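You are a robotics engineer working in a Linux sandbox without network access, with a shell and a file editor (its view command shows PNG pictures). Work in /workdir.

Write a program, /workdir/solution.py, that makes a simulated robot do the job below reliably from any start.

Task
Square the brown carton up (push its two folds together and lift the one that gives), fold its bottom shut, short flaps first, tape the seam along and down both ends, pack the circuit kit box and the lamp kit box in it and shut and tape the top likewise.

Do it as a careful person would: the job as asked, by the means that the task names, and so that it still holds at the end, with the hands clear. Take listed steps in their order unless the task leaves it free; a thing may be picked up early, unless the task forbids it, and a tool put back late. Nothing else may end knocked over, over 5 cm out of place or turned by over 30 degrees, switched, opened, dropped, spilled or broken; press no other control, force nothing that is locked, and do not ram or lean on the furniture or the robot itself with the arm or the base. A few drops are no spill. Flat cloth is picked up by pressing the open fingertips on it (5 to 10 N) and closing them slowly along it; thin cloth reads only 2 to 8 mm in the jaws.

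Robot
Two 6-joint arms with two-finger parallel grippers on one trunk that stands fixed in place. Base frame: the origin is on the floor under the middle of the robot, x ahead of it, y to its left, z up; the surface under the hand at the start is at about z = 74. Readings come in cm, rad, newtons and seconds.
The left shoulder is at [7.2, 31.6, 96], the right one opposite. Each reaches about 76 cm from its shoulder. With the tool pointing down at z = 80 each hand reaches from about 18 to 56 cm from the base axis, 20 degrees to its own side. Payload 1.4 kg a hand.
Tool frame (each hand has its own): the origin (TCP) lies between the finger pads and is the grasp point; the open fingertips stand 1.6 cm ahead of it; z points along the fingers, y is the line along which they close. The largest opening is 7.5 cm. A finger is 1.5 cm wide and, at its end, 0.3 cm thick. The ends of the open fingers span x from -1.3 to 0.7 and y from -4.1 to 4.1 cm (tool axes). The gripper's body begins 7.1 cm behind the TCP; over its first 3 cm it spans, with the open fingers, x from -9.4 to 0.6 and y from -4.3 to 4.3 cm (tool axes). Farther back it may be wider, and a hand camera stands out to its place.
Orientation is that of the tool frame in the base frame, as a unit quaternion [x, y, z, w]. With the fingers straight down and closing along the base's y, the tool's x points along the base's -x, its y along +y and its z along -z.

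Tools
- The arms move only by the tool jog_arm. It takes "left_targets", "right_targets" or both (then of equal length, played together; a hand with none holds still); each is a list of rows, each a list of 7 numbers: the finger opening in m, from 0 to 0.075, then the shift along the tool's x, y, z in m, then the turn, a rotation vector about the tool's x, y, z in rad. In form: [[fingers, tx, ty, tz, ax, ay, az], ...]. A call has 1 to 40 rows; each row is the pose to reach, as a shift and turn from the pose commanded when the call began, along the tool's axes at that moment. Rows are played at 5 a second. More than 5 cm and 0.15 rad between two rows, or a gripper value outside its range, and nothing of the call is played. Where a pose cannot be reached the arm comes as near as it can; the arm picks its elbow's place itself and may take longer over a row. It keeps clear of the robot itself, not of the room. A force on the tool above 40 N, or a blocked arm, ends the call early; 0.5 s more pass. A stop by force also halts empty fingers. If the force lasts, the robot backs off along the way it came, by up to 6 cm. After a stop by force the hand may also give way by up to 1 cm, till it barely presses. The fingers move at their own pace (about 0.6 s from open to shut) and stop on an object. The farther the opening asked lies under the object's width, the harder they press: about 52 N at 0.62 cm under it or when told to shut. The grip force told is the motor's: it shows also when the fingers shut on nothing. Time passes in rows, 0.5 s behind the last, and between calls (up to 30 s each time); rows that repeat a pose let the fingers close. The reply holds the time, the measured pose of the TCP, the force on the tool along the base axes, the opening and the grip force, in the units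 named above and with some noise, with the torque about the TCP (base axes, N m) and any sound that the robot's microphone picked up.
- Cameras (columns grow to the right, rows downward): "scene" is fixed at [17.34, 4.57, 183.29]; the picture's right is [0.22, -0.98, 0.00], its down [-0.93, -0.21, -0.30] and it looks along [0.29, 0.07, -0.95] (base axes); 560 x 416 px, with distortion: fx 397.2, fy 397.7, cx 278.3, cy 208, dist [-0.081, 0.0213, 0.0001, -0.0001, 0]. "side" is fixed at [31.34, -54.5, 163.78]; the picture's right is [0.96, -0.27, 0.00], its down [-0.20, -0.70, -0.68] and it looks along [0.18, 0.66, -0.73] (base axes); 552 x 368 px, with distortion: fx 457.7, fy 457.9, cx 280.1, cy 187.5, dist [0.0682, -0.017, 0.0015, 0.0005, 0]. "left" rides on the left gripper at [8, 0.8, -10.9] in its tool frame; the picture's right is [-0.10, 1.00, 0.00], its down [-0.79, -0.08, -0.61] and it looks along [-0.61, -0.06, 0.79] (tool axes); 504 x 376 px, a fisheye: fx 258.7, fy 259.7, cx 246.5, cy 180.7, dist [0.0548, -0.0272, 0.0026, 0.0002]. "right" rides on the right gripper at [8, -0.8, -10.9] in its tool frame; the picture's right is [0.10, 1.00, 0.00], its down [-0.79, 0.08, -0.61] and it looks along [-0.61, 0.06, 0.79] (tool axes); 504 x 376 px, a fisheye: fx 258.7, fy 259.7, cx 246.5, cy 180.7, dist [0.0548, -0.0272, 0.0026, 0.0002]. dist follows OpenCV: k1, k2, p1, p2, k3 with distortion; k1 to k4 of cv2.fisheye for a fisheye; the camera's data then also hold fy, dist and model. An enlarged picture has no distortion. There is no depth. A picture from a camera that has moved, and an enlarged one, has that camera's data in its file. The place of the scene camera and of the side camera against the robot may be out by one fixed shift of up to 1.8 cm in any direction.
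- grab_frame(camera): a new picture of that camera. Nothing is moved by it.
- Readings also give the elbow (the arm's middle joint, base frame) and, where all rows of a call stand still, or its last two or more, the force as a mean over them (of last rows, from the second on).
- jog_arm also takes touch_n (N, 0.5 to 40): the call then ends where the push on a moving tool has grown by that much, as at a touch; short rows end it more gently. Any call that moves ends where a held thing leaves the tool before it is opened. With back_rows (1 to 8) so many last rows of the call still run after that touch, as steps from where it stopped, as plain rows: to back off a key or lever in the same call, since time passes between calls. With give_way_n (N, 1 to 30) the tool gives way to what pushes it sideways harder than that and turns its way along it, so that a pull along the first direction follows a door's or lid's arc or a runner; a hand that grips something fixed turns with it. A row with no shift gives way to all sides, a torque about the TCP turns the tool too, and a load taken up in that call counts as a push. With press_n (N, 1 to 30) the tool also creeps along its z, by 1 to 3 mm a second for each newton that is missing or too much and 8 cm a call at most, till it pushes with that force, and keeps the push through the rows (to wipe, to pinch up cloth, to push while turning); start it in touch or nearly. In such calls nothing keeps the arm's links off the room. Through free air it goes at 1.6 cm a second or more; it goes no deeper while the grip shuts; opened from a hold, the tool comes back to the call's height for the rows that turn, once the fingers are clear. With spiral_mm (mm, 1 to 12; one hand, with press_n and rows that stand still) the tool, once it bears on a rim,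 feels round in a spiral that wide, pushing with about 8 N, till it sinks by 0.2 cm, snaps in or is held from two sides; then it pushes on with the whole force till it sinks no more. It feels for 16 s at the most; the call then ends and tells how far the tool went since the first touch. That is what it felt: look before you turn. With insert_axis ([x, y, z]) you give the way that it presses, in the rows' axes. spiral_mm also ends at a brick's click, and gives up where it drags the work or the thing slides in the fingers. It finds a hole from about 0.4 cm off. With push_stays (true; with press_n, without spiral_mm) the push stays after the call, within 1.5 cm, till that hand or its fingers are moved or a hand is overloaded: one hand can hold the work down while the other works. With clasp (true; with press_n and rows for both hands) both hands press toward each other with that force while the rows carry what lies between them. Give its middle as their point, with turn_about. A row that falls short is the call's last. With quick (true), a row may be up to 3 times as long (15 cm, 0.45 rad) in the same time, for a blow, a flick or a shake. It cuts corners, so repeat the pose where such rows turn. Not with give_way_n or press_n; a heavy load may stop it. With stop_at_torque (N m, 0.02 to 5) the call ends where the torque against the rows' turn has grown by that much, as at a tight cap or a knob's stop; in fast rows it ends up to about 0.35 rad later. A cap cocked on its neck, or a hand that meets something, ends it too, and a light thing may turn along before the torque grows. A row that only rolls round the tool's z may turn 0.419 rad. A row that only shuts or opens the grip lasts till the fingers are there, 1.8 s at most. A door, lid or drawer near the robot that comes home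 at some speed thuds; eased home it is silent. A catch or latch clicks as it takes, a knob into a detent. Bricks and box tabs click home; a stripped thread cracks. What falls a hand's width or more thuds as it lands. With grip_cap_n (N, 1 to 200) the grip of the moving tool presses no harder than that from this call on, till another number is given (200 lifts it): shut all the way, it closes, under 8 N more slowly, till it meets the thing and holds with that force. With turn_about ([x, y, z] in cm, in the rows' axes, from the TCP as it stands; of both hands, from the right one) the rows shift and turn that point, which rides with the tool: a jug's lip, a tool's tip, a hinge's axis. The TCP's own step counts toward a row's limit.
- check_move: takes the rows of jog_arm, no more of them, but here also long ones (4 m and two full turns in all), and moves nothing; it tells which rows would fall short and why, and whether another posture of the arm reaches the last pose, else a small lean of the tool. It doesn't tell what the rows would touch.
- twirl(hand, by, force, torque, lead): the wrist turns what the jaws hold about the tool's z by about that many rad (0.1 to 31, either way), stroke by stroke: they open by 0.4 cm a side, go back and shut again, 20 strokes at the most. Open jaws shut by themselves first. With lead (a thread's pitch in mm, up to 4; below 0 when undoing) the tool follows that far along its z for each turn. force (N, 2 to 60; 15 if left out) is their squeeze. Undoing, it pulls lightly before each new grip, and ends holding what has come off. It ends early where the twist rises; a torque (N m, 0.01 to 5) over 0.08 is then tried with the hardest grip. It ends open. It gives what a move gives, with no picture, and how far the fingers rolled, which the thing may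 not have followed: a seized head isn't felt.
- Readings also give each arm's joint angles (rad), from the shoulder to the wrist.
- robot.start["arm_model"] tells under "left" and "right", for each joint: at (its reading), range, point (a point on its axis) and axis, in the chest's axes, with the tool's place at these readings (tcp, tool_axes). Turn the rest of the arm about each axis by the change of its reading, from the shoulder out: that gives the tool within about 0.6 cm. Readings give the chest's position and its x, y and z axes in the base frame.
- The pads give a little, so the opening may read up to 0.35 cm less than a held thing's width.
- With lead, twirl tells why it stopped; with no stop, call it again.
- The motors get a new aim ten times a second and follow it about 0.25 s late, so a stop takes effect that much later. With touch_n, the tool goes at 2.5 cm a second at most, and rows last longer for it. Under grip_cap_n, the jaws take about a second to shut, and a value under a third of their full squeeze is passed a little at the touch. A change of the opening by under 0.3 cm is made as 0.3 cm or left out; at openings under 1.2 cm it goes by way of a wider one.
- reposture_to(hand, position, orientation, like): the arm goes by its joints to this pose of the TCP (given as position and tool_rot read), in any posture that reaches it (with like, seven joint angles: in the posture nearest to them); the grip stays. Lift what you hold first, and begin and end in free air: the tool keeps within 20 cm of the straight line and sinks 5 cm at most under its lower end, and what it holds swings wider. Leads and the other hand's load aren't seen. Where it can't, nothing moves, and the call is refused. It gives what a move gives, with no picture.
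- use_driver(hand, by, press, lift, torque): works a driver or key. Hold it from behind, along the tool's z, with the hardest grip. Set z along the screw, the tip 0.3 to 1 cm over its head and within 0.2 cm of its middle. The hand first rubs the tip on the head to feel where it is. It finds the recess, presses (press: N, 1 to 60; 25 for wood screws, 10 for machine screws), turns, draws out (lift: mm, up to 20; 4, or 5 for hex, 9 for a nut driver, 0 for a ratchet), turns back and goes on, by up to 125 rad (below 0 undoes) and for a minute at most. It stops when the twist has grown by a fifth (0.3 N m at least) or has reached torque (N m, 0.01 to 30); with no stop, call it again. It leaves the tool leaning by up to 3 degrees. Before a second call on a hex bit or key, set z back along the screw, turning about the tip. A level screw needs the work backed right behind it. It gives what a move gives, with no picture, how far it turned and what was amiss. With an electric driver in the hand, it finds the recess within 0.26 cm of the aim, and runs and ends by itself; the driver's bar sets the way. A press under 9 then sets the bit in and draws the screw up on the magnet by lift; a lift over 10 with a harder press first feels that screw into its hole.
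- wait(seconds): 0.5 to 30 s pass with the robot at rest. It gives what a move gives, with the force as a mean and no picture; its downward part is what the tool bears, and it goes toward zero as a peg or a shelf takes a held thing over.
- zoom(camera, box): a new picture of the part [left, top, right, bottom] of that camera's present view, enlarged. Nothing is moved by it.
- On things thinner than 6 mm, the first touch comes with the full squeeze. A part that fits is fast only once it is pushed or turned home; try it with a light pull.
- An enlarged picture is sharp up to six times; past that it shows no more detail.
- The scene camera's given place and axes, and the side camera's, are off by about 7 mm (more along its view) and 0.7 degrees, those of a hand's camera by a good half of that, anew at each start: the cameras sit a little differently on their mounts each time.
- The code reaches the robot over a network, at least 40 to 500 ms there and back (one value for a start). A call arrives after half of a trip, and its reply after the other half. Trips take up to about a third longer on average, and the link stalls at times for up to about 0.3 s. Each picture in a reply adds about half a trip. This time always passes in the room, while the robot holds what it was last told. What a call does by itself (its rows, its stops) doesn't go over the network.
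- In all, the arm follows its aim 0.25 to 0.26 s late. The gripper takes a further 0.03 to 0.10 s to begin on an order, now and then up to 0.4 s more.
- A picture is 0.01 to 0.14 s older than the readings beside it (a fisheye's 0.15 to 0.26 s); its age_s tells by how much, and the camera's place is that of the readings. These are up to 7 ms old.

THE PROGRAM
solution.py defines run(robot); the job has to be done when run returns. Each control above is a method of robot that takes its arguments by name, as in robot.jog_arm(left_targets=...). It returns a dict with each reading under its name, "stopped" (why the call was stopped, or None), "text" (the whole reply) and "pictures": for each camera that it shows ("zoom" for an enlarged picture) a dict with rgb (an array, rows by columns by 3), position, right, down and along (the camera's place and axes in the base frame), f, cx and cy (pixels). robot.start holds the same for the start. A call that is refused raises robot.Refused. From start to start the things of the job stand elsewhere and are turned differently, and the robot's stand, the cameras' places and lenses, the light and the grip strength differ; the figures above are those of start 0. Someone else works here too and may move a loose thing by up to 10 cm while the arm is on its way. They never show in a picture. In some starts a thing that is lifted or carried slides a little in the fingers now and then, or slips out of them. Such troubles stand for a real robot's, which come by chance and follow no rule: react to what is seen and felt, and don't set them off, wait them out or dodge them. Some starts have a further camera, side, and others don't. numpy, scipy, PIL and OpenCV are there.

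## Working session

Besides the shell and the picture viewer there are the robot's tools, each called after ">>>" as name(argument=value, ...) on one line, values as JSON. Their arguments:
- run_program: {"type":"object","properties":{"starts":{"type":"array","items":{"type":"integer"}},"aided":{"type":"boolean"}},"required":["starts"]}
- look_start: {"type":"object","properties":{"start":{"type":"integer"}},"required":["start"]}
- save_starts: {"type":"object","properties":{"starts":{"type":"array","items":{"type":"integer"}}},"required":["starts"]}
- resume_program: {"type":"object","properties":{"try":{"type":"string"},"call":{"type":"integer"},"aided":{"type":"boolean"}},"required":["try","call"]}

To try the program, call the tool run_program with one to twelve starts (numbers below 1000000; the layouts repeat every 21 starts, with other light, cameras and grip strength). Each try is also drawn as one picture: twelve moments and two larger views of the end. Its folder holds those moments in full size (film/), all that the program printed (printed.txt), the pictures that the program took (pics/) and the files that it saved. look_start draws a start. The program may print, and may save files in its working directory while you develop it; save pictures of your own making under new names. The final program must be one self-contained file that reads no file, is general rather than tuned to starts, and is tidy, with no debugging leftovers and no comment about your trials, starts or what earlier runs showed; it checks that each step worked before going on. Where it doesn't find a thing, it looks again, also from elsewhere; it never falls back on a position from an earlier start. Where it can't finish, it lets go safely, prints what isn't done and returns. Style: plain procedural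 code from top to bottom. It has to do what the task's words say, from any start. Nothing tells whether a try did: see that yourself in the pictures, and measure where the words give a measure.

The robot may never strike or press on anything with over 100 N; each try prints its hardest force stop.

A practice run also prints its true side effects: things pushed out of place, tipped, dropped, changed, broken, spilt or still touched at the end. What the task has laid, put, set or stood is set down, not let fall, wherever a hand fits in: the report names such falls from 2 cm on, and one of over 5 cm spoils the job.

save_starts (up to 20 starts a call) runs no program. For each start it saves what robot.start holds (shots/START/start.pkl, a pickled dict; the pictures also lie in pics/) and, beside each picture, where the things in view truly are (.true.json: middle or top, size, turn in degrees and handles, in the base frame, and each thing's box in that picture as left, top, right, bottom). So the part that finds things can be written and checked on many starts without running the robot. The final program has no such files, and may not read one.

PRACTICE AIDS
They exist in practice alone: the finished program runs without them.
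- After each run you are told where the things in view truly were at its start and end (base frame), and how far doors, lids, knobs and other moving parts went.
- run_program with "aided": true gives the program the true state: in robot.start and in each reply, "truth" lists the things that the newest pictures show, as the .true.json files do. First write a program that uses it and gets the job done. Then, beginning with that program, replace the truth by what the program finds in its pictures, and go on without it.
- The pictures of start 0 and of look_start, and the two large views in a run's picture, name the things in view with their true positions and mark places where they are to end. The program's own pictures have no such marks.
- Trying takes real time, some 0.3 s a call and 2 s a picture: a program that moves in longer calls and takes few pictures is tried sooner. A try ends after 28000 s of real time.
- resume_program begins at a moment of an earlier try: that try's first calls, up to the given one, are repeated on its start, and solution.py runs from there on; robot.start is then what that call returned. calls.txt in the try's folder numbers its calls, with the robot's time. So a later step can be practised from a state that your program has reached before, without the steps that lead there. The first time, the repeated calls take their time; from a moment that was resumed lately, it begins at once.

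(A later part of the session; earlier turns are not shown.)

>>> run_program(starts=[1,3,4,5,6,7,8,10,12,13,15,17], aided=true)

```text
start 1: the program ran to its end; ended at 153 s after 141 calls; force stops 0; side effects: none; picture: runs/091_start1/film.png
truly, at the start (base frame, cm): brown carton middle [49.7, -10.2, 74.2], turned -59.0 degrees; circuit kit box middle [51.2, 13.3, 77.2], turned 169.0 degrees; brown carton inside top [45.9, -12.5, 81.8], turned -59.0 degrees; lamp kit box middle [48.2, 24.9, 77.2], turned 20.0 degrees; brown carton back bottom flap middle [49.9, -27.6, 75.1], turned to 0.0 degrees (shut 90.0, open 0.0); brown carton right bottom flap middle [52.1, -30.4, 74.4], turned to -0.0 degrees (shut 90.0, open 0.0); red tape gun middle [58.6, -46.1, 76.9], turned 10.0 degrees; brown carton front bottom flap middle [42.1, -14.8, 74.2], turned to 0.0 degrees (shut 90.0, open 0.0); brown carton left bottom flap middle [40.7, -11.6, 74.8], turned to 0.0 degrees (shut 90.0, open 0.0); brown carton back wall middle [57.5, -23.0, 75.1], turned to 178.0 degrees (shut 90.0, open 0.0); brown carton right wall middle [59.3, -26.1, 74.4], turned to 2.0 degrees (shut 90.0, open 0.0)
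truly, at the end (base frame, cm): brown carton middle [49.7, -10.2, 74.2], turned -59.0 degrees; circuit kit box middle [45.3, 35.5, 77.2], turned -171.0 degrees; brown carton inside top [45.9, -12.5, 81.8], turned -59.0 degrees; lamp kit box middle [48.2, 24.9, 77.2], turned 20.0 degrees; brown carton back bottom flap middle [49.9, -27.6, 75.1], turned to 0.0 degrees (shut 90.0, open 0.0); brown carton right bottom flap middle [52.1, -30.4, 74.4], turned to -0.0 degrees (shut 90.0, open 0.0); red tape gun middle [58.6, -46.1, 76.9], turned 10.0 degrees
truly, parts that move: brown carton back bottom flap turns from 90 (shut) to 0 (open) degrees: 0 at the start, 0 to 0 on the way, 0 at the end; brown carton right bottom flap turns from 90 (shut) to 0 (open) degrees: -0 at the start, -0 to -0 on the way, -0 at the end; brown carton front bottom flap turns from 90 (shut) to 0 (open) degrees: 0 at the start, 0 to 0 on the way, 0 at the end; brown carton left bottom flap turns from 90 (shut) to 0 (open) degrees: 0 at the start, 0 to 0 on the way, 0 at the end; brown carton back wall turns from 90 (shut) to 0 (open) degrees: 178 at the start, 178 to 178 on the way, 178 at the end; brown carton right wall turns from 90 (shut) to 0 (open) degrees: 2 at the start, 2 to 2 on the way, 2 at the end; brown carton left wall turns from 90 (shut) to 0 (open) degrees: 2 at the start, 2 to 2 on the way, 2 at the end; brown carton left top flap turns from 90 (shut) to 0 (open) degrees: 0 at the start, 0 to 0 on the way, 0 at the end
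Stopped: the carton did not open. Not done: square the carton up, stand it bottom up, fold the bottom shut, tape the bottom, pack the kit boxes, fold the top shut, tape the top.

start 3: the program ran to its end; ended at 255 s after 156 calls; force stops 0; side effects: none; picture: runs/091_start3/film.png
truly, at the start (base frame, cm): circuit kit box middle [49.5, 28.0, 77.2], turned 2.0 degrees; brown carton inside top [42.5, 9.5, 81.8], turned -90.0 degrees; lamp kit box middle [50.0, 35.8, 77.2], turned 173.0 degrees; red tape gun middle [50.4, -29.6, 76.9], turned 10.0 degrees; brown carton right bottom flap middle [38.5, -9.0, 74.4], turned to -0.0 degrees (shut 90.0, open 0.0); brown carton back bottom flap middle [38.1, -5.5, 75.1], turned to 0.0 degrees (shut 90.0, open 0.0); brown carton right wall middle [47.0, -9.0, 74.4], turned to 2.0 degrees (shut 90.0, open 0.0); brown carton back wall middle [47.0, -5.5, 75.1], turned to 178.0 degrees (shut 90.0, open 0.0); scrap tray middle [56.5, -63.0, 75.5], turned -90.0 degrees; brown carton right top flap middle [55.5, -9.0, 74.4], turned to -0.0 degrees (shut 90.0, open 0.0)
truly, at the end (base frame, cm): brown carton middle [47.0, 9.5, 74.2], turned -90.0 degrees; circuit kit box middle [48.0, 51.2, 77.2], turned 2.0 degrees; brown carton inside top [42.5, 9.5, 81.8], turned -90.0 degrees; lamp kit box middle [51.0, 39.0, 77.2], turned 166.0 degrees; red tape gun middle [50.4, -29.6, 76.9], turned 10.0 degrees; scrap tray middle [56.5, -63.0, 75.5], turned -90.0 degrees
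truly, parts that move: brown carton right bottom flap turns from 90 (shut) to 0 (open) degrees: -0 at the start, -0 to -0 on the way, -0 at the end; brown carton back bottom flap turns from 90 (shut) to 0 (open) degrees: 0 at the start, 0 to 0 on the way, 0 at the end; brown carton right wall turns from 90 (shut) to 0 (open) degrees: 2 at the start, 2 to 2 on the way, 2 at the end; brown carton back wall turns from 90 (shut) to 0 (open) degrees: 178 at the start, 178 to 178 on the way, 178 at the end; brown carton right top flap turns from 90 (shut) to 0 (open) degrees: -0 at the start, -0 to -0 on the way, -0 at the end; brown carton left bottom flap turns from 90 (shut) to 0 (open) degrees: 0 at the start, 0 to 0 on the way, 0 at the end; brown carton front bottom flap turns from 90 (shut) to 0 (open) degrees: 0 at the start, 0 to 0 on the way, 0 at the end; brown carton left wall turns from 90 (shut) to 0 (open) degrees: 2 at the start, 2 to 2 on the way, 2 at the end
Stopped: the carton did not open. Not done: square the carton up, stand it bottom up, fold the bottom shut, tape the bottom, pack the kit boxes, fold the top shut, tape the top.

start 4: the program ran to its end; ended at 139 s after 141 calls; force stops 0; side effects: none; picture: runs/091_start4/film.png
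truly, at the start (base frame, cm): circuit kit box middle [52.8, 20.5, 77.2], turned -151.0 degrees; brown carton inside top [46.8, 0.9, 81.8], turned -116.0 degrees; lamp kit box middle [56.5, 34.1, 77.2], turned 31.0 degrees; red tape gun middle [49.3, -39.7, 76.9], turned 13.0 degrees; brown carton right wall middle [42.6, -17.7, 74.4], turned to 2.0 degrees (shut 90.0, open 0.0); brown carton right bottom flap middle [35.0, -14.0, 74.4], turned to -0.0 degrees (shut 90.0, open 0.0); brown carton right top flap middle [50.2, -21.5, 74.4], turned to -0.0 degrees (shut 90.0, open 0.0); brown carton back wall middle [44.2, -14.6, 75.1], turned to 178.0 degrees (shut 90.0, open 0.0); brown carton back bottom flap middle [36.2, -10.6, 75.1], turned to 0.0 degrees (shut 90.0, open 0.0); brown carton back top flap middle [52.1, -18.5, 75.1], turned to 0.0 degrees (shut 90.0, open 0.0)
truly, at the end (base frame, cm): brown carton middle [50.8, -1.1, 74.2], turned -116.0 degrees; circuit kit box middle [39.4, 26.8, 77.2], turned 149.0 degrees; brown carton inside top [46.8, 0.9, 81.8], turned -116.0 degrees; lamp kit box middle [56.5, 34.1, 77.2], turned 31.0 degrees; red tape gun middle [49.3, -39.7, 76.9], turned 13.0 degrees; brown carton right wall middle [42.6, -17.7, 74.4], turned to 2.0 degrees (shut 90.0, open 0.0); brown carton right bottom flap middle [35.0, -14.0, 74.4], turned to -0.0 degrees (shut 90.0, open 0.0)
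truly, parts that move: brown carton right wall turns from 90 (shut) to 0 (open) degrees: 2 at the start, 2 to 2 on the way, 2 at the end; brown carton right bottom flap turns from 90 (shut) to 0 (open) degrees: -0 at the start, -0 to -0 on the way, -0 at the end; brown carton right top flap turns from 90 (shut) to 0 (open) degrees: -0 at the start, -0 to -0 on the way, -0 at the end; brown carton back wall turns from 90 (shut) to 0 (open) degrees: 178 at the start, 178 to 178 on the way, 178 at the end; brown carton back bottom flap turns from 90 (shut) to 0 (open) degrees: 0 at the start, 0 to 0 on the way, 0 at the end; brown carton back top flap turns from 90 (shut) to 0 (open) degrees: 0 at the start, 0 to 0 on the way, 0 at the end; brown carton front bottom flap turns from 90 (shut) to 0 (open) degrees: 0 at the start, 0 to 0 on the way, 0 at the end; brown carton left bottom flap turns from 90 (shut) to 0 (open) degrees: 0 at the start, 0 to 0 on the way, 0 at the end
Stopped: the carton did not open. Not done: square the carton up, stand it bottom up, fold the bottom shut, tape the bottom, pack the kit boxes, fold the top shut, tape the top.

start 5: the program ran to its end; ended at 202 s after 141 calls; force stops 0; side effects: none; picture: runs/091_start5/film.png
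truly, at the start (base frame, cm): circuit kit box middle [50.2, 19.4, 77.2], turned 28.0 degrees; brown carton inside top [44.3, 0.8, 81.8], turned -100.0 degrees; lamp kit box middle [59.8, 35.2, 77.2], turned 144.0 degrees; brown carton right bottom flap middle [37.0, -16.7, 74.4], turned to -0.0 degrees (shut 90.0, open 0.0); red tape gun middle [54.3, -36.6, 76.9], turned 35.0 degrees; brown carton right wall middle [45.3, -18.2, 74.4], turned to 2.0 degrees (shut 90.0, open 0.0); brown carton back bottom flap middle [37.2, -13.1, 75.1], turned to 0.0 degrees (shut 90.0, open 0.0); brown carton back wall middle [46.0, -14.7, 75.1], turned to 178.0 degrees (shut 90.0, open 0.0); brown carton right top flap middle [53.7, -19.7, 74.4], turned to -0.0 degrees (shut 90.0, open 0.0); brown carton back top flap middle [54.7, -16.3, 75.1], turned to 0.0 degrees (shut 90.0, open 0.0)
truly, at the end (base frame, cm): brown carton middle [48.7, 0.0, 74.2], turned -100.0 degrees; circuit kit box middle [40.6, 27.5, 77.2], turned 20.0 degrees; brown carton inside top [44.3, 0.8, 81.8], turned -100.0 degrees; lamp kit box middle [59.8, 35.2, 77.2], turned 144.0 degrees; red tape gun middle [54.3, -36.6, 76.9], turned 35.0 degrees; brown carton right bottom flap middle [37.0, -16.7, 74.4], turned to -0.0 degrees (shut 90.0, open 0.0); brown carton right wall middle [45.3, -18.2, 74.4], turned to 2.0 degrees (shut 90.0, open 0.0); brown carton back bottom flap middle [37.2, -13.1, 75.1], turned to 0.0 degrees (shut 90.0, open 0.0); brown carton back wall middle [46.0, -14.7, 75.1], turned to 178.0 degrees (shut 90.0, open 0.0)
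truly, parts that move: brown carton right bottom flap turns from 90 (shut) to 0 (open) degrees: -0 at the start, -0 to -0 on the way, -0 at the end; brown carton right wall turns from 90 (shut) to 0 (open) degrees: 2 at the start, 2 to 2 on the way, 2 at the end; brown carton back bottom flap turns from 90 (shut) to 0 (open) degrees: 0 at the start, 0 to 0 on the way, 0 at the end; brown carton back wall turns from 90 (shut) to 0 (open) degrees: 178 at the start, 178 to 178 on the way, 178 at the end; brown carton right top flap turns from 90 (shut) to 0 (open) degrees: -0 at the start, -0 to -0 on the way, -0 at the end; brown carton back top flap turns from 90 (shut) to 0 (open) degrees: 0 at the start, 0 to 0 on the way, 0 at the end; brown carton front bottom flap turns from 90 (shut) to 0 (open) degrees: 0 at the start, 0 to 0 on the way, 0 at the end; brown carton left bottom flap turns from 90 (shut) to 0 (open) degrees: 0 at the start, 0 to 0 on the way, 0 at the end
Stopped: the carton did not open. Not done: square the carton up, stand it bottom up, fold the bottom shut, tape the bottom, pack the kit boxes, fold the top shut, tape the top.

start 6: the program ran to its end; ended at 130 s after 127 calls; force stops 0; side effects: none; picture: runs/091_start6/film.png
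truly, at the start (base frame, cm): circuit kit box middle [57.8, 31.5, 77.2], turned -2.0 degrees; brown carton inside top [47.5, 14.5, 81.8], turned -90.0 degrees; lamp kit box middle [50.6, 43.7, 77.2], turned -52.0 degrees; brown carton back bottom flap middle [43.1, -0.5, 75.1], turned to 0.0 degrees (shut 90.0, open 0.0); brown carton right bottom flap middle [43.5, -4.0, 74.4], turned to -0.0 degrees (shut 90.0, open 0.0); brown carton front bottom flap middle [43.1, 14.5, 74.2], turned to 0.0 degrees (shut 90.0, open 0.0); brown carton back wall middle [52.0, -0.5, 75.1], turned to 178.0 degrees (shut 90.0, open 0.0); brown carton left bottom flap middle [43.5, 18.0, 74.8], turned to 0.0 degrees (shut 90.0, open 0.0); brown carton right wall middle [52.0, -4.0, 74.4], turned to 2.0 degrees (shut 90.0, open 0.0); brown carton left wall middle [52.0, 18.0, 74.8], turned to 2.0 degrees (shut 90.0, open 0.0); brown carton back top flap middle [60.9, -0.5, 75.1], turned to 0.0 degrees (shut 90.0, open 0.0); brown carton right top flap middle [60.5, -4.0, 74.4], turned to -0.0 degrees (shut 90.0, open 0.0); red tape gun middle [55.4, -24.6, 76.9], turned 10.0 degrees; brown carton front top flap middle [60.9, 14.5, 74.2], turned to 0.0 degrees (shut 90.0, open 0.0); brown carton left top flap middle [60.5, 18.0, 74.8], turned to 0.0 degrees (shut 90.0, open 0.0)
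truly, at the end (base frame, cm): brown carton middle [52.0, 14.5, 74.2], turned -90.0 degrees; circuit kit box middle [57.8, 31.5, 77.2], turned -2.0 degrees; brown carton inside top [47.5, 14.5, 81.8], turned -90.0 degrees; lamp kit box middle [50.6, 43.7, 77.2], turned -52.0 degrees; brown carton left bottom flap middle [43.5, 18.0, 74.8], turned to 0.0 degrees (shut 90.0, open 0.0)
truly, parts that move: brown carton back bottom flap turns from 90 (shut) to 0 (open) degrees: 0 at the start, 0 to 0 on the way, 0 at the end; brown carton right bottom flap turns from 90 (shut) to 0 (open) degrees: -0 at the start, -0 to -0 on the way, -0 at the end; brown carton front bottom flap turns from 90 (shut) to 0 (open) degrees: 0 at the start, 0 to 0 on the way, 0 at the end; brown carton back wall turns from 90 (shut) to 0 (open) degrees: 178 at the start, 178 to 178 on the way, 178 at the end; brown carton left bottom flap turns from 90 (shut) to 0 (open) degrees: 0 at the start, 0 to 0 on the way, 0 at the end; brown carton right wall turns from 90 (shut) to 0 (open) degrees: 2 at the start, 2 to 2 on the way, 2 at the end; brown carton left wall turns from 90 (shut) to 0 (open) degrees: 2 at the start, 2 to 2 on the way, 2 at the end; brown carton back top flap turns from 90 (shut) to 0 (open) degrees: 0 at the start, 0 to 0 on the way, 0 at the end
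Stopped: the carton did not open. Not done: square the carton up, stand it bottom up, fold the bottom shut, tape the bottom, pack the kit boxes, fold the top shut, tape the top.

start 7: the program ran to its end; ended at 147 s after 141 calls; force stops 0; side effects: none; picture: runs/091_start7/film.png
truly, at the start (base frame, cm): brown carton middle [52.0, 4.5, 74.2], turned -90.0 degrees; circuit kit box middle [60.1, 20.4, 77.2], turned -3.0 degrees; brown carton inside top [47.5, 4.5, 81.8], turned -90.0 degrees; lamp kit box middle [52.5, 42.1, 77.2], turned 51.0 degrees; brown carton back bottom flap middle [43.1, -10.5, 75.1], turned to 0.0 degrees (shut 90.0, open 0.0); brown carton front bottom flap middle [43.1, 4.5, 74.2], turned to 0.0 degrees (shut 90.0, open 0.0); brown carton right bottom flap middle [43.5, -14.0, 74.4], turned to -0.0 degrees (shut 90.0, open 0.0); brown carton left bottom flap middle [43.5, 8.0, 74.8], turned to 0.0 degrees (shut 90.0, open 0.0); brown carton back wall middle [52.0, -10.5, 75.1], turned to 178.0 degrees (shut 90.0, open 0.0); brown carton right wall middle [52.0, -14.0, 74.4], turned to 2.0 degrees (shut 90.0, open 0.0); brown carton left wall middle [52.0, 8.0, 74.8], turned to 2.0 degrees (shut 90.0, open 0.0); brown carton back top flap middle [60.9, -10.5, 75.1], turned to 0.0 degrees (shut 90.0, open 0.0); brown carton right top flap middle [60.5, -14.0, 74.4], turned to -0.0 degrees (shut 90.0, open 0.0); brown carton front top flap middle [60.9, 4.5, 74.2], turned to 0.0 degrees (shut 90.0, open 0.0); brown carton left top flap middle [60.5, 8.0, 74.8], turned to 0.0 degrees (shut 90.0, open 0.0)
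truly, at the end (base frame, cm): brown carton middle [52.0, 4.5, 74.2], turned -90.0 degrees; circuit kit box middle [65.2, 28.0, 77.2], turned -2.0 degrees; brown carton inside top [47.5, 4.5, 81.8], turned -90.0 degrees; lamp kit box middle [52.5, 42.1, 77.2], turned 51.0 degrees; red tape gun middle [55.4, -34.6, 76.9], turned 10.0 degrees
truly, parts that move: brown carton back bottom flap turns from 90 (shut) to 0 (open) degrees: 0 at the start, 0 to 0 on the way, 0 at the end; brown carton front bottom flap turns from 90 (shut) to 0 (open) degrees: 0 at the start, 0 to 0 on the way, 0 at the end; brown carton right bottom flap turns from 90 (shut) to 0 (open) degrees: -0 at the start, -0 to -0 on the way, -0 at the end; brown carton left bottom flap turns from 90 (shut) to 0 (open) degrees: 0 at the start, 0 to 0 on the way, 0 at the end; brown carton back wall turns from 90 (shut) to 0 (open) degrees: 178 at the start, 178 to 178 on the way, 178 at the end; brown carton right wall turns from 90 (shut) to 0 (open) degrees: 2 at the start, 2 to 2 on the way, 2 at the end; brown carton left wall turns from 90 (shut) to 0 (open) degrees: 2 at the start, 2 to 2 on the way, 2 at the end; brown carton back top flap turns from 90 (shut) to 0 (open) degrees: 0 at the start, 0 to 0 on the way, 0 at the end
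Stopped: the carton did not open. Not done: square the carton up, stand it bottom up, fold the bottom shut, tape the bottom, pack the kit boxes, fold the top shut, tape the top.

start 8: the program ran to its end; ended at 202 s after 141 calls; force stops 0; side effects: none; picture: runs/091_start8/film.png
truly, at the start (base frame, cm): brown carton middle [47.9, 15.3, 74.2], turned -24.0 degrees; circuit kit box middle [43.7, 34.5, 77.2], turned -5.0 degrees; brown carton inside top [46.1, 11.2, 81.8], turned -24.0 degrees; lamp kit box middle [50.2, 45.1, 77.2], turned -23.0 degrees; brown carton left bottom flap middle [41.2, 9.0, 74.8], turned to 0.0 degrees (shut 90.0, open 0.0); brown carton front bottom flap middle [44.3, 7.2, 74.2], turned to 0.0 degrees (shut 90.0, open 0.0); brown carton left wall middle [44.7, 16.7, 74.8], turned to 2.0 degrees (shut 90.0, open 0.0); brown carton back bottom flap middle [57.9, 1.0, 75.1], turned to 0.0 degrees (shut 90.0, open 0.0); brown carton left top flap middle [48.2, 24.5, 74.8], turned to 0.0 degrees (shut 90.0, open 0.0); brown carton front top flap middle [51.6, 23.4, 74.2], turned to 0.0 degrees (shut 90.0, open 0.0); brown carton right bottom flap middle [61.3, -0.1, 74.4], turned to -0.0 degrees (shut 90.0, open 0.0); red tape gun middle [53.6, -20.3, 76.9], turned -6.0 degrees; brown carton back wall middle [61.6, 9.1, 75.1], turned to 178.0 degrees (shut 90.0, open 0.0)
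truly, at the end (base frame, cm): brown carton middle [47.9, 15.3, 74.2], turned -24.0 degrees; circuit kit box middle [53.6, 53.7, 77.2], turned -24.0 degrees; brown carton inside top [46.1, 11.2, 81.8], turned -24.0 degrees; lamp kit box middle [50.2, 45.1, 77.2], turned -23.0 degrees; brown carton left top flap middle [48.2, 24.5, 74.8], turned to 0.0 degrees (shut 90.0, open 0.0); scrap tray middle [56.5, -58.0, 75.5], turned -90.0 degrees; brown carton left wall middle [44.7, 16.7, 74.8], turned to 2.0 degrees (shut 90.0, open 0.0); brown carton front top flap middle [51.6, 23.4, 74.2], turned to 0.0 degrees (shut 90.0, open 0.0)
truly, parts that move: brown carton left bottom flap turns from 90 (shut) to 0 (open) degrees: 0 at the start, 0 to 0 on the way, 0 at the end; brown carton front bottom flap turns from 90 (shut) to 0 (open) degrees: 0 at the start, 0 to 0 on the way, 0 at the end; brown carton left wall turns from 90 (shut) to 0 (open) degrees: 2 at the start, 2 to 2 on the way, 2 at the end; brown carton back bottom flap turns from 90 (shut) to 0 (open) degrees: 0 at the start, 0 to 0 on the way, 0 at the end; brown carton left top flap turns from 90 (shut) to 0 (open) degrees: 0 at the start, 0 to 0 on the way, 0 at the end; brown carton front top flap turns from 90 (shut) to 0 (open) degrees: 0 at the start, 0 to 0 on the way, 0 at the end; brown carton right bottom flap turns from 90 (shut) to 0 (open) degrees: -0 at the start, -0 to -0 on the way, -0 at the end; brown carton back wall turns from 90 (shut) to 0 (open) degrees: 178 at the start, 178 to 178 on the way, 178 at the end
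Stopped: the carton did not open. Not done: square the carton up, stand it bottom up, fold the bottom shut, tape the bottom, pack the kit boxes, fold the top shut, tape the top.

start 10: the program ran to its end; ended at 175 s after 142 calls; force stops 0; side effects: none; picture: runs/091_start10/film.png
truly, at the start (base frame, cm): brown carton middle [49.7, 2.6, 74.2], turned -82.0 degrees; circuit kit box middle [64.0, 23.0, 77.2], turned 174.0 degrees; brown carton inside top [45.3, 2.0, 81.8], turned -82.0 degrees; lamp kit box middle [50.5, 36.1, 77.2], turned 179.0 degrees; brown carton front bottom flap middle [40.9, 1.3, 74.2], turned to 0.0 degrees (shut 90.0, open 0.0); brown carton back bottom flap middle [43.0, -13.5, 75.1], turned to 0.0 degrees (shut 90.0, open 0.0); brown carton left bottom flap middle [40.8, 4.9, 74.8], turned to 0.0 degrees (shut 90.0, open 0.0); brown carton right bottom flap middle [43.9, -16.9, 74.4], turned to -0.0 degrees (shut 90.0, open 0.0); brown carton back wall middle [51.8, -12.2, 75.1], turned to 178.0 degrees (shut 90.0, open 0.0); brown carton left wall middle [49.2, 6.1, 74.8], turned to 2.0 degrees (shut 90.0, open 0.0); brown carton right wall middle [52.3, -15.7, 74.4], turned to 2.0 degrees (shut 90.0, open 0.0); brown carton left top flap middle [57.6, 7.3, 74.8], turned to 0.0 degrees (shut 90.0, open 0.0); brown carton front top flap middle [58.5, 3.9, 74.2], turned to 0.0 degrees (shut 90.0, open 0.0); brown carton back top flap middle [60.6, -11.0, 75.1], turned to 0.0 degrees (shut 90.0, open 0.0); brown carton right top flap middle [60.7, -14.5, 74.4], turned to -0.0 degrees (shut 90.0, open 0.0)
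truly, at the end (base frame, cm): brown carton middle [49.7, 2.6, 74.2], turned -82.0 degrees; circuit kit box middle [63.0, 27.1, 77.2], turned -157.0 degrees; brown carton inside top [45.3, 2.0, 81.8], turned -82.0 degrees; lamp kit box middle [50.5, 36.1, 77.2], turned 179.0 degrees; brown carton right bottom flap middle [43.9, -16.9, 74.4], turned to -0.0 degrees (shut 90.0, open 0.0)
truly, parts that move: brown carton front bottom flap turns from 90 (shut) to 0 (open) degrees: 0 at the start, 0 to 0 on the way, 0 at the end; brown carton back bottom flap turns from 90 (shut) to 0 (open) degrees: 0 at the start, 0 to 0 on the way, 0 at the end; brown carton left bottom flap turns from 90 (shut) to 0 (open) degrees: 0 at the start, 0 to 0 on the way, 0 at the end; brown carton right bottom flap turns from 90 (shut) to 0 (open) degrees: -0 at the start, -0 to -0 on the way, -0 at the end; brown carton back wall turns from 90 (shut) to 0 (open) degrees: 178 at the start, 178 to 178 on the way, 178 at the end; brown carton left wall turns from 90 (shut) to 0 (open) degrees: 2 at the start, 2 to 2 on the way, 2 at the end; brown carton right wall turns from 90 (shut) to 0 (open) degrees: 2 at the start, 2 to 2 on the way, 2 at the end; brown carton left top flap turns from 90 (shut) to 0 (open) degrees: 0 at the start, 0 to 0 on the way, 0 at the end
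Stopped: the carton did not open. Not done: square the carton up, stand it bottom up, fold the bottom shut, tape the bottom, pack the kit boxes, fold the top shut, tape the top.

start 12: the program ran to its end; ended at 172 s after 143 calls; force stops 0; side effects: none; picture: runs/091_start12/film.png
truly, at the start (base frame, cm): circuit kit box middle [46.3, 26.7, 77.2], turned 0.0 degrees; brown carton inside top [46.0, 10.9, 81.8], turned -106.0 degrees; lamp kit box middle [38.3, 41.5, 77.2], turned -58.0 degrees; red tape gun middle [45.9, -27.6, 76.9], turned 20.0 degrees; brown carton left bottom flap middle [43.1, 15.5, 74.8], turned to 0.0 degrees (shut 90.0, open 0.0); brown carton front bottom flap middle [41.7, 12.2, 74.2], turned to 0.0 degrees (shut 90.0, open 0.0); brown carton left wall middle [51.3, 13.1, 74.8], turned to 2.0 degrees (shut 90.0, open 0.0); brown carton right bottom flap middle [36.9, -5.6, 74.4], turned to -0.0 degrees (shut 90.0, open 0.0); brown carton right wall middle [45.0, -8.1, 74.4], turned to 2.0 degrees (shut 90.0, open 0.0); scrap tray middle [51.5, -63.0, 75.5], turned -90.0 degrees; brown carton back bottom flap middle [37.5, -2.2, 75.1], turned to 0.0 degrees (shut 90.0, open 0.0); brown carton back wall middle [46.0, -4.7, 75.1], turned to 178.0 degrees (shut 90.0, open 0.0); brown carton back top flap middle [54.5, -7.2, 75.1], turned to 0.0 degrees (shut 90.0, open 0.0); brown carton left top flap middle [59.4, 10.6, 74.8], turned to 0.0 degrees (shut 90.0, open 0.0)
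truly, at the end (base frame, cm): brown carton middle [50.3, 9.7, 74.2], turned -106.0 degrees; circuit kit box middle [61.2, 35.6, 77.2], turned 56.0 degrees; brown carton inside top [46.0, 10.9, 81.8], turned -106.0 degrees; lamp kit box middle [38.3, 41.5, 77.2], turned -58.0 degrees; red tape gun middle [45.9, -27.6, 76.9], turned 20.0 degrees; scrap tray middle [51.5, -63.0, 75.5], turned -90.0 degrees; brown carton left bottom flap middle [43.1, 15.5, 74.8], turned to 0.0 degrees (shut 90.0, open 0.0); buzzer middle [51.5, -82.0, 89.2], turned -90.0 degrees
truly, parts that move: brown carton left bottom flap turns from 90 (shut) to 0 (open) degrees: 0 at the start, 0 to 0 on the way, 0 at the end; brown carton front bottom flap turns from 90 (shut) to 0 (open) degrees: 0 at the start, 0 to 0 on the way, 0 at the end; brown carton left wall turns from 90 (shut) to 0 (open) degrees: 2 at the start, 2 to 2 on the way, 2 at the end; brown carton right bottom flap turns from 90 (shut) to 0 (open) degrees: -0 at the start, -0 to -0 on the way, -0 at the end; brown carton right wall turns from 90 (shut) to 0 (open) degrees: 2 at the start, 2 to 2 on the way, 2 at the end; brown carton back bottom flap turns from 90 (shut) to 0 (open) degrees: 0 at the start, 0 to 0 on the way, 0 at the end; brown carton back wall turns from 90 (shut) to 0 (open) degrees: 178 at the start, 178 to 178 on the way, 178 at the end; brown carton back top flap turns from 90 (shut) to 0 (open) degrees: 0 at the start, 0 to 0 on the way, 0 at the end
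Stopped: the carton did not open. Not done: square the carton up, stand it bottom up, fold the bottom shut, tape the bottom, pack the kit boxes, fold the top shut, tape the top.

start 13: the program ran to its end; ended at 187 s after 141 calls; force stops 0; side effects: none; picture: runs/091_start13/film.png
truly, at the start (base frame, cm): circuit kit box middle [49.5, 23.0, 77.2], turned 2.0 degrees; brown carton inside top [42.5, 4.5, 81.8], turned -90.0 degrees; lamp kit box middle [50.4, 36.1, 77.2], turned 103.0 degrees; red tape gun middle [50.4, -34.6, 76.9], turned 10.0 degrees; brown carton left bottom flap middle [38.5, 8.0, 74.8], turned to 0.0 degrees (shut 90.0, open 0.0); brown carton right bottom flap middle [38.5, -14.0, 74.4], turned to -0.0 degrees (shut 90.0, open 0.0); brown carton front bottom flap middle [38.1, 4.5, 74.2], turned to 0.0 degrees (shut 90.0, open 0.0); brown carton left wall middle [47.0, 8.0, 74.8], turned to 2.0 degrees (shut 90.0, open 0.0); brown carton back bottom flap middle [38.1, -10.5, 75.1], turned to 0.0 degrees (shut 90.0, open 0.0); brown carton right wall middle [47.0, -14.0, 74.4], turned to 2.0 degrees (shut 90.0, open 0.0); brown carton back wall middle [47.0, -10.5, 75.1], turned to 178.0 degrees (shut 90.0, open 0.0); brown carton left top flap middle [55.5, 8.0, 74.8], turned to 0.0 degrees (shut 90.0, open 0.0); brown carton front top flap middle [55.9, 4.5, 74.2], turned to 0.0 degrees (shut 90.0, open 0.0); brown carton back top flap middle [55.9, -10.5, 75.1], turned to 0.0 degrees (shut 90.0, open 0.0)
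truly, at the end (base frame, cm): brown carton middle [47.0, 4.5, 74.2], turned -90.0 degrees; circuit kit box middle [38.3, 42.1, 77.2], turned 71.0 degrees; brown carton inside top [42.5, 4.5, 81.8], turned -90.0 degrees; lamp kit box middle [50.4, 36.1, 77.2], turned 103.0 degrees; red tape gun middle [50.4, -34.6, 76.9], turned 10.0 degrees; brown carton right bottom flap middle [38.5, -14.0, 74.4], turned to -0.0 degrees (shut 90.0, open 0.0); scrap tray middle [56.5, -68.0, 75.5], turned -90.0 degrees
truly, parts that move: brown carton left bottom flap turns from 90 (shut) to 0 (open) degrees: 0 at the start, 0 to 0 on the way, 0 at the end; brown carton right bottom flap turns from 90 (shut) to 0 (open) degrees: -0 at the start, -0 to -0 on the way, -0 at the end; brown carton front bottom flap turns from 90 (shut) to 0 (open) degrees: 0 at the start, 0 to 0 on the way, 0 at the end; brown carton left wall turns from 90 (shut) to 0 (open) degrees: 2 at the start, 2 to 2 on the way, 2 at the end; brown carton back bottom flap turns from 90 (shut) to 0 (open) degrees: 0 at the start, 0 to 0 on the way, 0 at the end; brown carton right wall turns from 90 (shut) to 0 (open) degrees: 2 at the start, 2 to 2 on the way, 2 at the end; brown carton back wall turns from 90 (shut) to 0 (open) degrees: 178 at the start, 178 to 178 on the way, 178 at the end; brown carton left top flap turns from 90 (shut) to 0 (open) degrees: 0 at the start, 0 to 0 on the way, 0 at the end
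Stopped: the carton did not open. Not done: square the carton up, stand it bottom up, fold the bottom shut, tape the bottom, pack the kit boxes, fold the top shut, tape the top.

start 15: the program ran to its end; ended at 144 s after 142 calls; force stops 0; side effects: none; picture: runs/091_start15/film.png
truly, at the start (base frame, cm): brown carton middle [48.8, 8.6, 74.2], turned -94.0 degrees; circuit kit box middle [54.5, 28.0, 77.2], turned 2.0 degrees; brown carton inside top [44.3, 8.9, 81.8], turned -94.0 degrees; lamp kit box middle [48.9, 42.4, 77.2], turned 40.0 degrees; brown carton back bottom flap middle [38.9, -5.8, 75.1], turned to 0.0 degrees (shut 90.0, open 0.0); brown carton right bottom flap middle [39.1, -9.3, 74.4], turned to -0.0 degrees (shut 90.0, open 0.0); brown carton front bottom flap middle [39.9, 9.2, 74.2], turned to 0.0 degrees (shut 90.0, open 0.0); brown carton left bottom flap middle [40.5, 12.7, 74.8], turned to 0.0 degrees (shut 90.0, open 0.0); brown carton back wall middle [47.8, -6.3, 75.1], turned to 178.0 degrees (shut 90.0, open 0.0); brown carton left wall middle [49.0, 12.1, 74.8], turned to 2.0 degrees (shut 90.0, open 0.0); brown carton back top flap middle [56.7, -6.9, 75.1], turned to 0.0 degrees (shut 90.0, open 0.0); brown carton front top flap middle [57.6, 8.1, 74.2], turned to 0.0 degrees (shut 90.0, open 0.0); brown carton left top flap middle [57.5, 11.6, 74.8], turned to 0.0 degrees (shut 90.0, open 0.0)
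truly, at the end (base frame, cm): brown carton middle [48.8, 8.6, 74.2], turned -94.0 degrees; circuit kit box middle [45.9, 54.7, 77.2], turned 7.0 degrees; brown carton inside top [44.3, 8.9, 81.8], turned -94.0 degrees; lamp kit box middle [48.9, 42.4, 77.2], turned 40.0 degrees; red tape gun middle [55.4, -29.6, 76.9], turned 10.0 degrees
truly, parts that move: brown carton back bottom flap turns from 90 (shut) to 0 (open) degrees: 0 at the start, 0 to 0 on the way, 0 at the end; brown carton right bottom flap turns from 90 (shut) to 0 (open) degrees: -0 at the start, -0 to -0 on the way, -0 at the end; brown carton front bottom flap turns from 90 (shut) to 0 (open) degrees: 0 at the start, 0 to 0 on the way, 0 at the end; brown carton left bottom flap turns from 90 (shut) to 0 (open) degrees: 0 at the start, 0 to 0 on the way, 0 at the end; brown carton back wall turns from 90 (shut) to 0 (open) degrees: 178 at the start, 178 to 178 on the way, 178 at the end; brown carton left wall turns from 90 (shut) to 0 (open) degrees: 2 at the start, 2 to 2 on the way, 2 at the end; brown carton back top flap turns from 90 (shut) to 0 (open) degrees: 0 at the start, 0 to 0 on the way, 0 at the end; brown carton front top flap turns from 90 (shut) to 0 (open) degrees: 0 at the start, 0 to 0 on the way, 0 at the end
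Stopped: the carton did not open. Not done: square the carton up, stand it bottom up, fold the bottom shut, tape the bottom, pack the kit boxes, fold the top shut, tape the top.

start 17: the program ran to its end; ended at 169 s after 142 calls; force stops 0; side effects: none; picture: runs/091_start17/film.png
truly, at the start (base frame, cm): circuit kit box middle [51.2, 17.5, 77.2], turned -10.0 degrees; brown carton inside top [47.2, -1.2, 81.8], turned -110.0 degrees; lamp kit box middle [61.5, 29.9, 77.2], turned 146.0 degrees; brown carton left bottom flap middle [44.6, 3.5, 74.8], turned to 0.0 degrees (shut 90.0, open 0.0); brown carton front bottom flap middle [43.0, 0.3, 74.2], turned to 0.0 degrees (shut 90.0, open 0.0); brown carton right bottom flap middle [37.0, -17.2, 74.4], turned to -0.0 degrees (shut 90.0, open 0.0); red tape gun middle [55.3, -38.6, 76.9], turned 15.0 degrees; brown carton right wall middle [45.0, -20.2, 74.4], turned to 2.0 degrees (shut 90.0, open 0.0); brown carton back bottom flap middle [37.9, -13.8, 75.1], turned to 0.0 degrees (shut 90.0, open 0.0); brown carton left wall middle [52.6, 0.5, 74.8], turned to 2.0 degrees (shut 90.0, open 0.0); brown carton back wall middle [46.2, -16.8, 75.1], turned to 178.0 degrees (shut 90.0, open 0.0); brown carton back top flap middle [54.5, -19.9, 75.1], turned to 0.0 degrees (shut 90.0, open 0.0); brown carton left top flap middle [60.6, -2.4, 74.8], turned to 0.0 degrees (shut 90.0, open 0.0)
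truly, at the end (base frame, cm): brown carton middle [51.4, -2.8, 74.2], turned -110.0 degrees; circuit kit box middle [45.7, 29.3, 77.2], turned -50.0 degrees; brown carton inside top [47.2, -1.2, 81.8], turned -110.0 degrees; lamp kit box middle [61.5, 29.9, 77.2], turned 146.0 degrees; brown carton right bottom flap middle [37.0, -17.2, 74.4], turned to -0.0 degrees (shut 90.0, open 0.0); red tape gun middle [55.3, -38.6, 76.9], turned 15.0 degrees; brown carton right wall middle [45.0, -20.2, 74.4], turned to 2.0 degrees (shut 90.0, open 0.0); brown carton back bottom flap middle [37.9, -13.8, 75.1], turned to 0.0 degrees (shut 90.0, open 0.0); brown carton back wall middle [46.2, -16.8, 75.1], turned to 178.0 degrees (shut 90.0, open 0.0)
truly, parts that move: brown carton left bottom flap turns from 90 (shut) to 0 (open) degrees: 0 at the start, 0 to 0 on the way, 0 at the end; brown carton front bottom flap turns from 90 (shut) to 0 (open) degrees: 0 at the start, 0 to 0 on the way, 0 at the end; brown carton right bottom flap turns from 90 (shut) to 0 (open) degrees: -0 at the start, -0 to -0 on the way, -0 at the end; brown carton right wall turns from 90 (shut) to 0 (open) degrees: 2 at the start, 2 to 2 on the way, 2 at the end; brown carton back bottom flap turns from 90 (shut) to 0 (open) degrees: 0 at the start, 0 to 0 on the way, 0 at the end; brown carton left wall turns from 90 (shut) to 0 (open) degrees: 2 at the start, 2 to 2 on the way, 2 at the end; brown carton back wall turns from 90 (shut) to 0 (open) degrees: 178 at the start, 178 to 178 on the way, 178 at the end; brown carton back top flap turns from 90 (shut) to 0 (open) degrees: 0 at the start, 0 to 0 on the way, 0 at the end
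Stopped: the carton did not open. Not done: square the carton up, stand it bottom up, fold the bottom shut, tape the bottom, pack the kit boxes, fold the top shut, tape the top.
```

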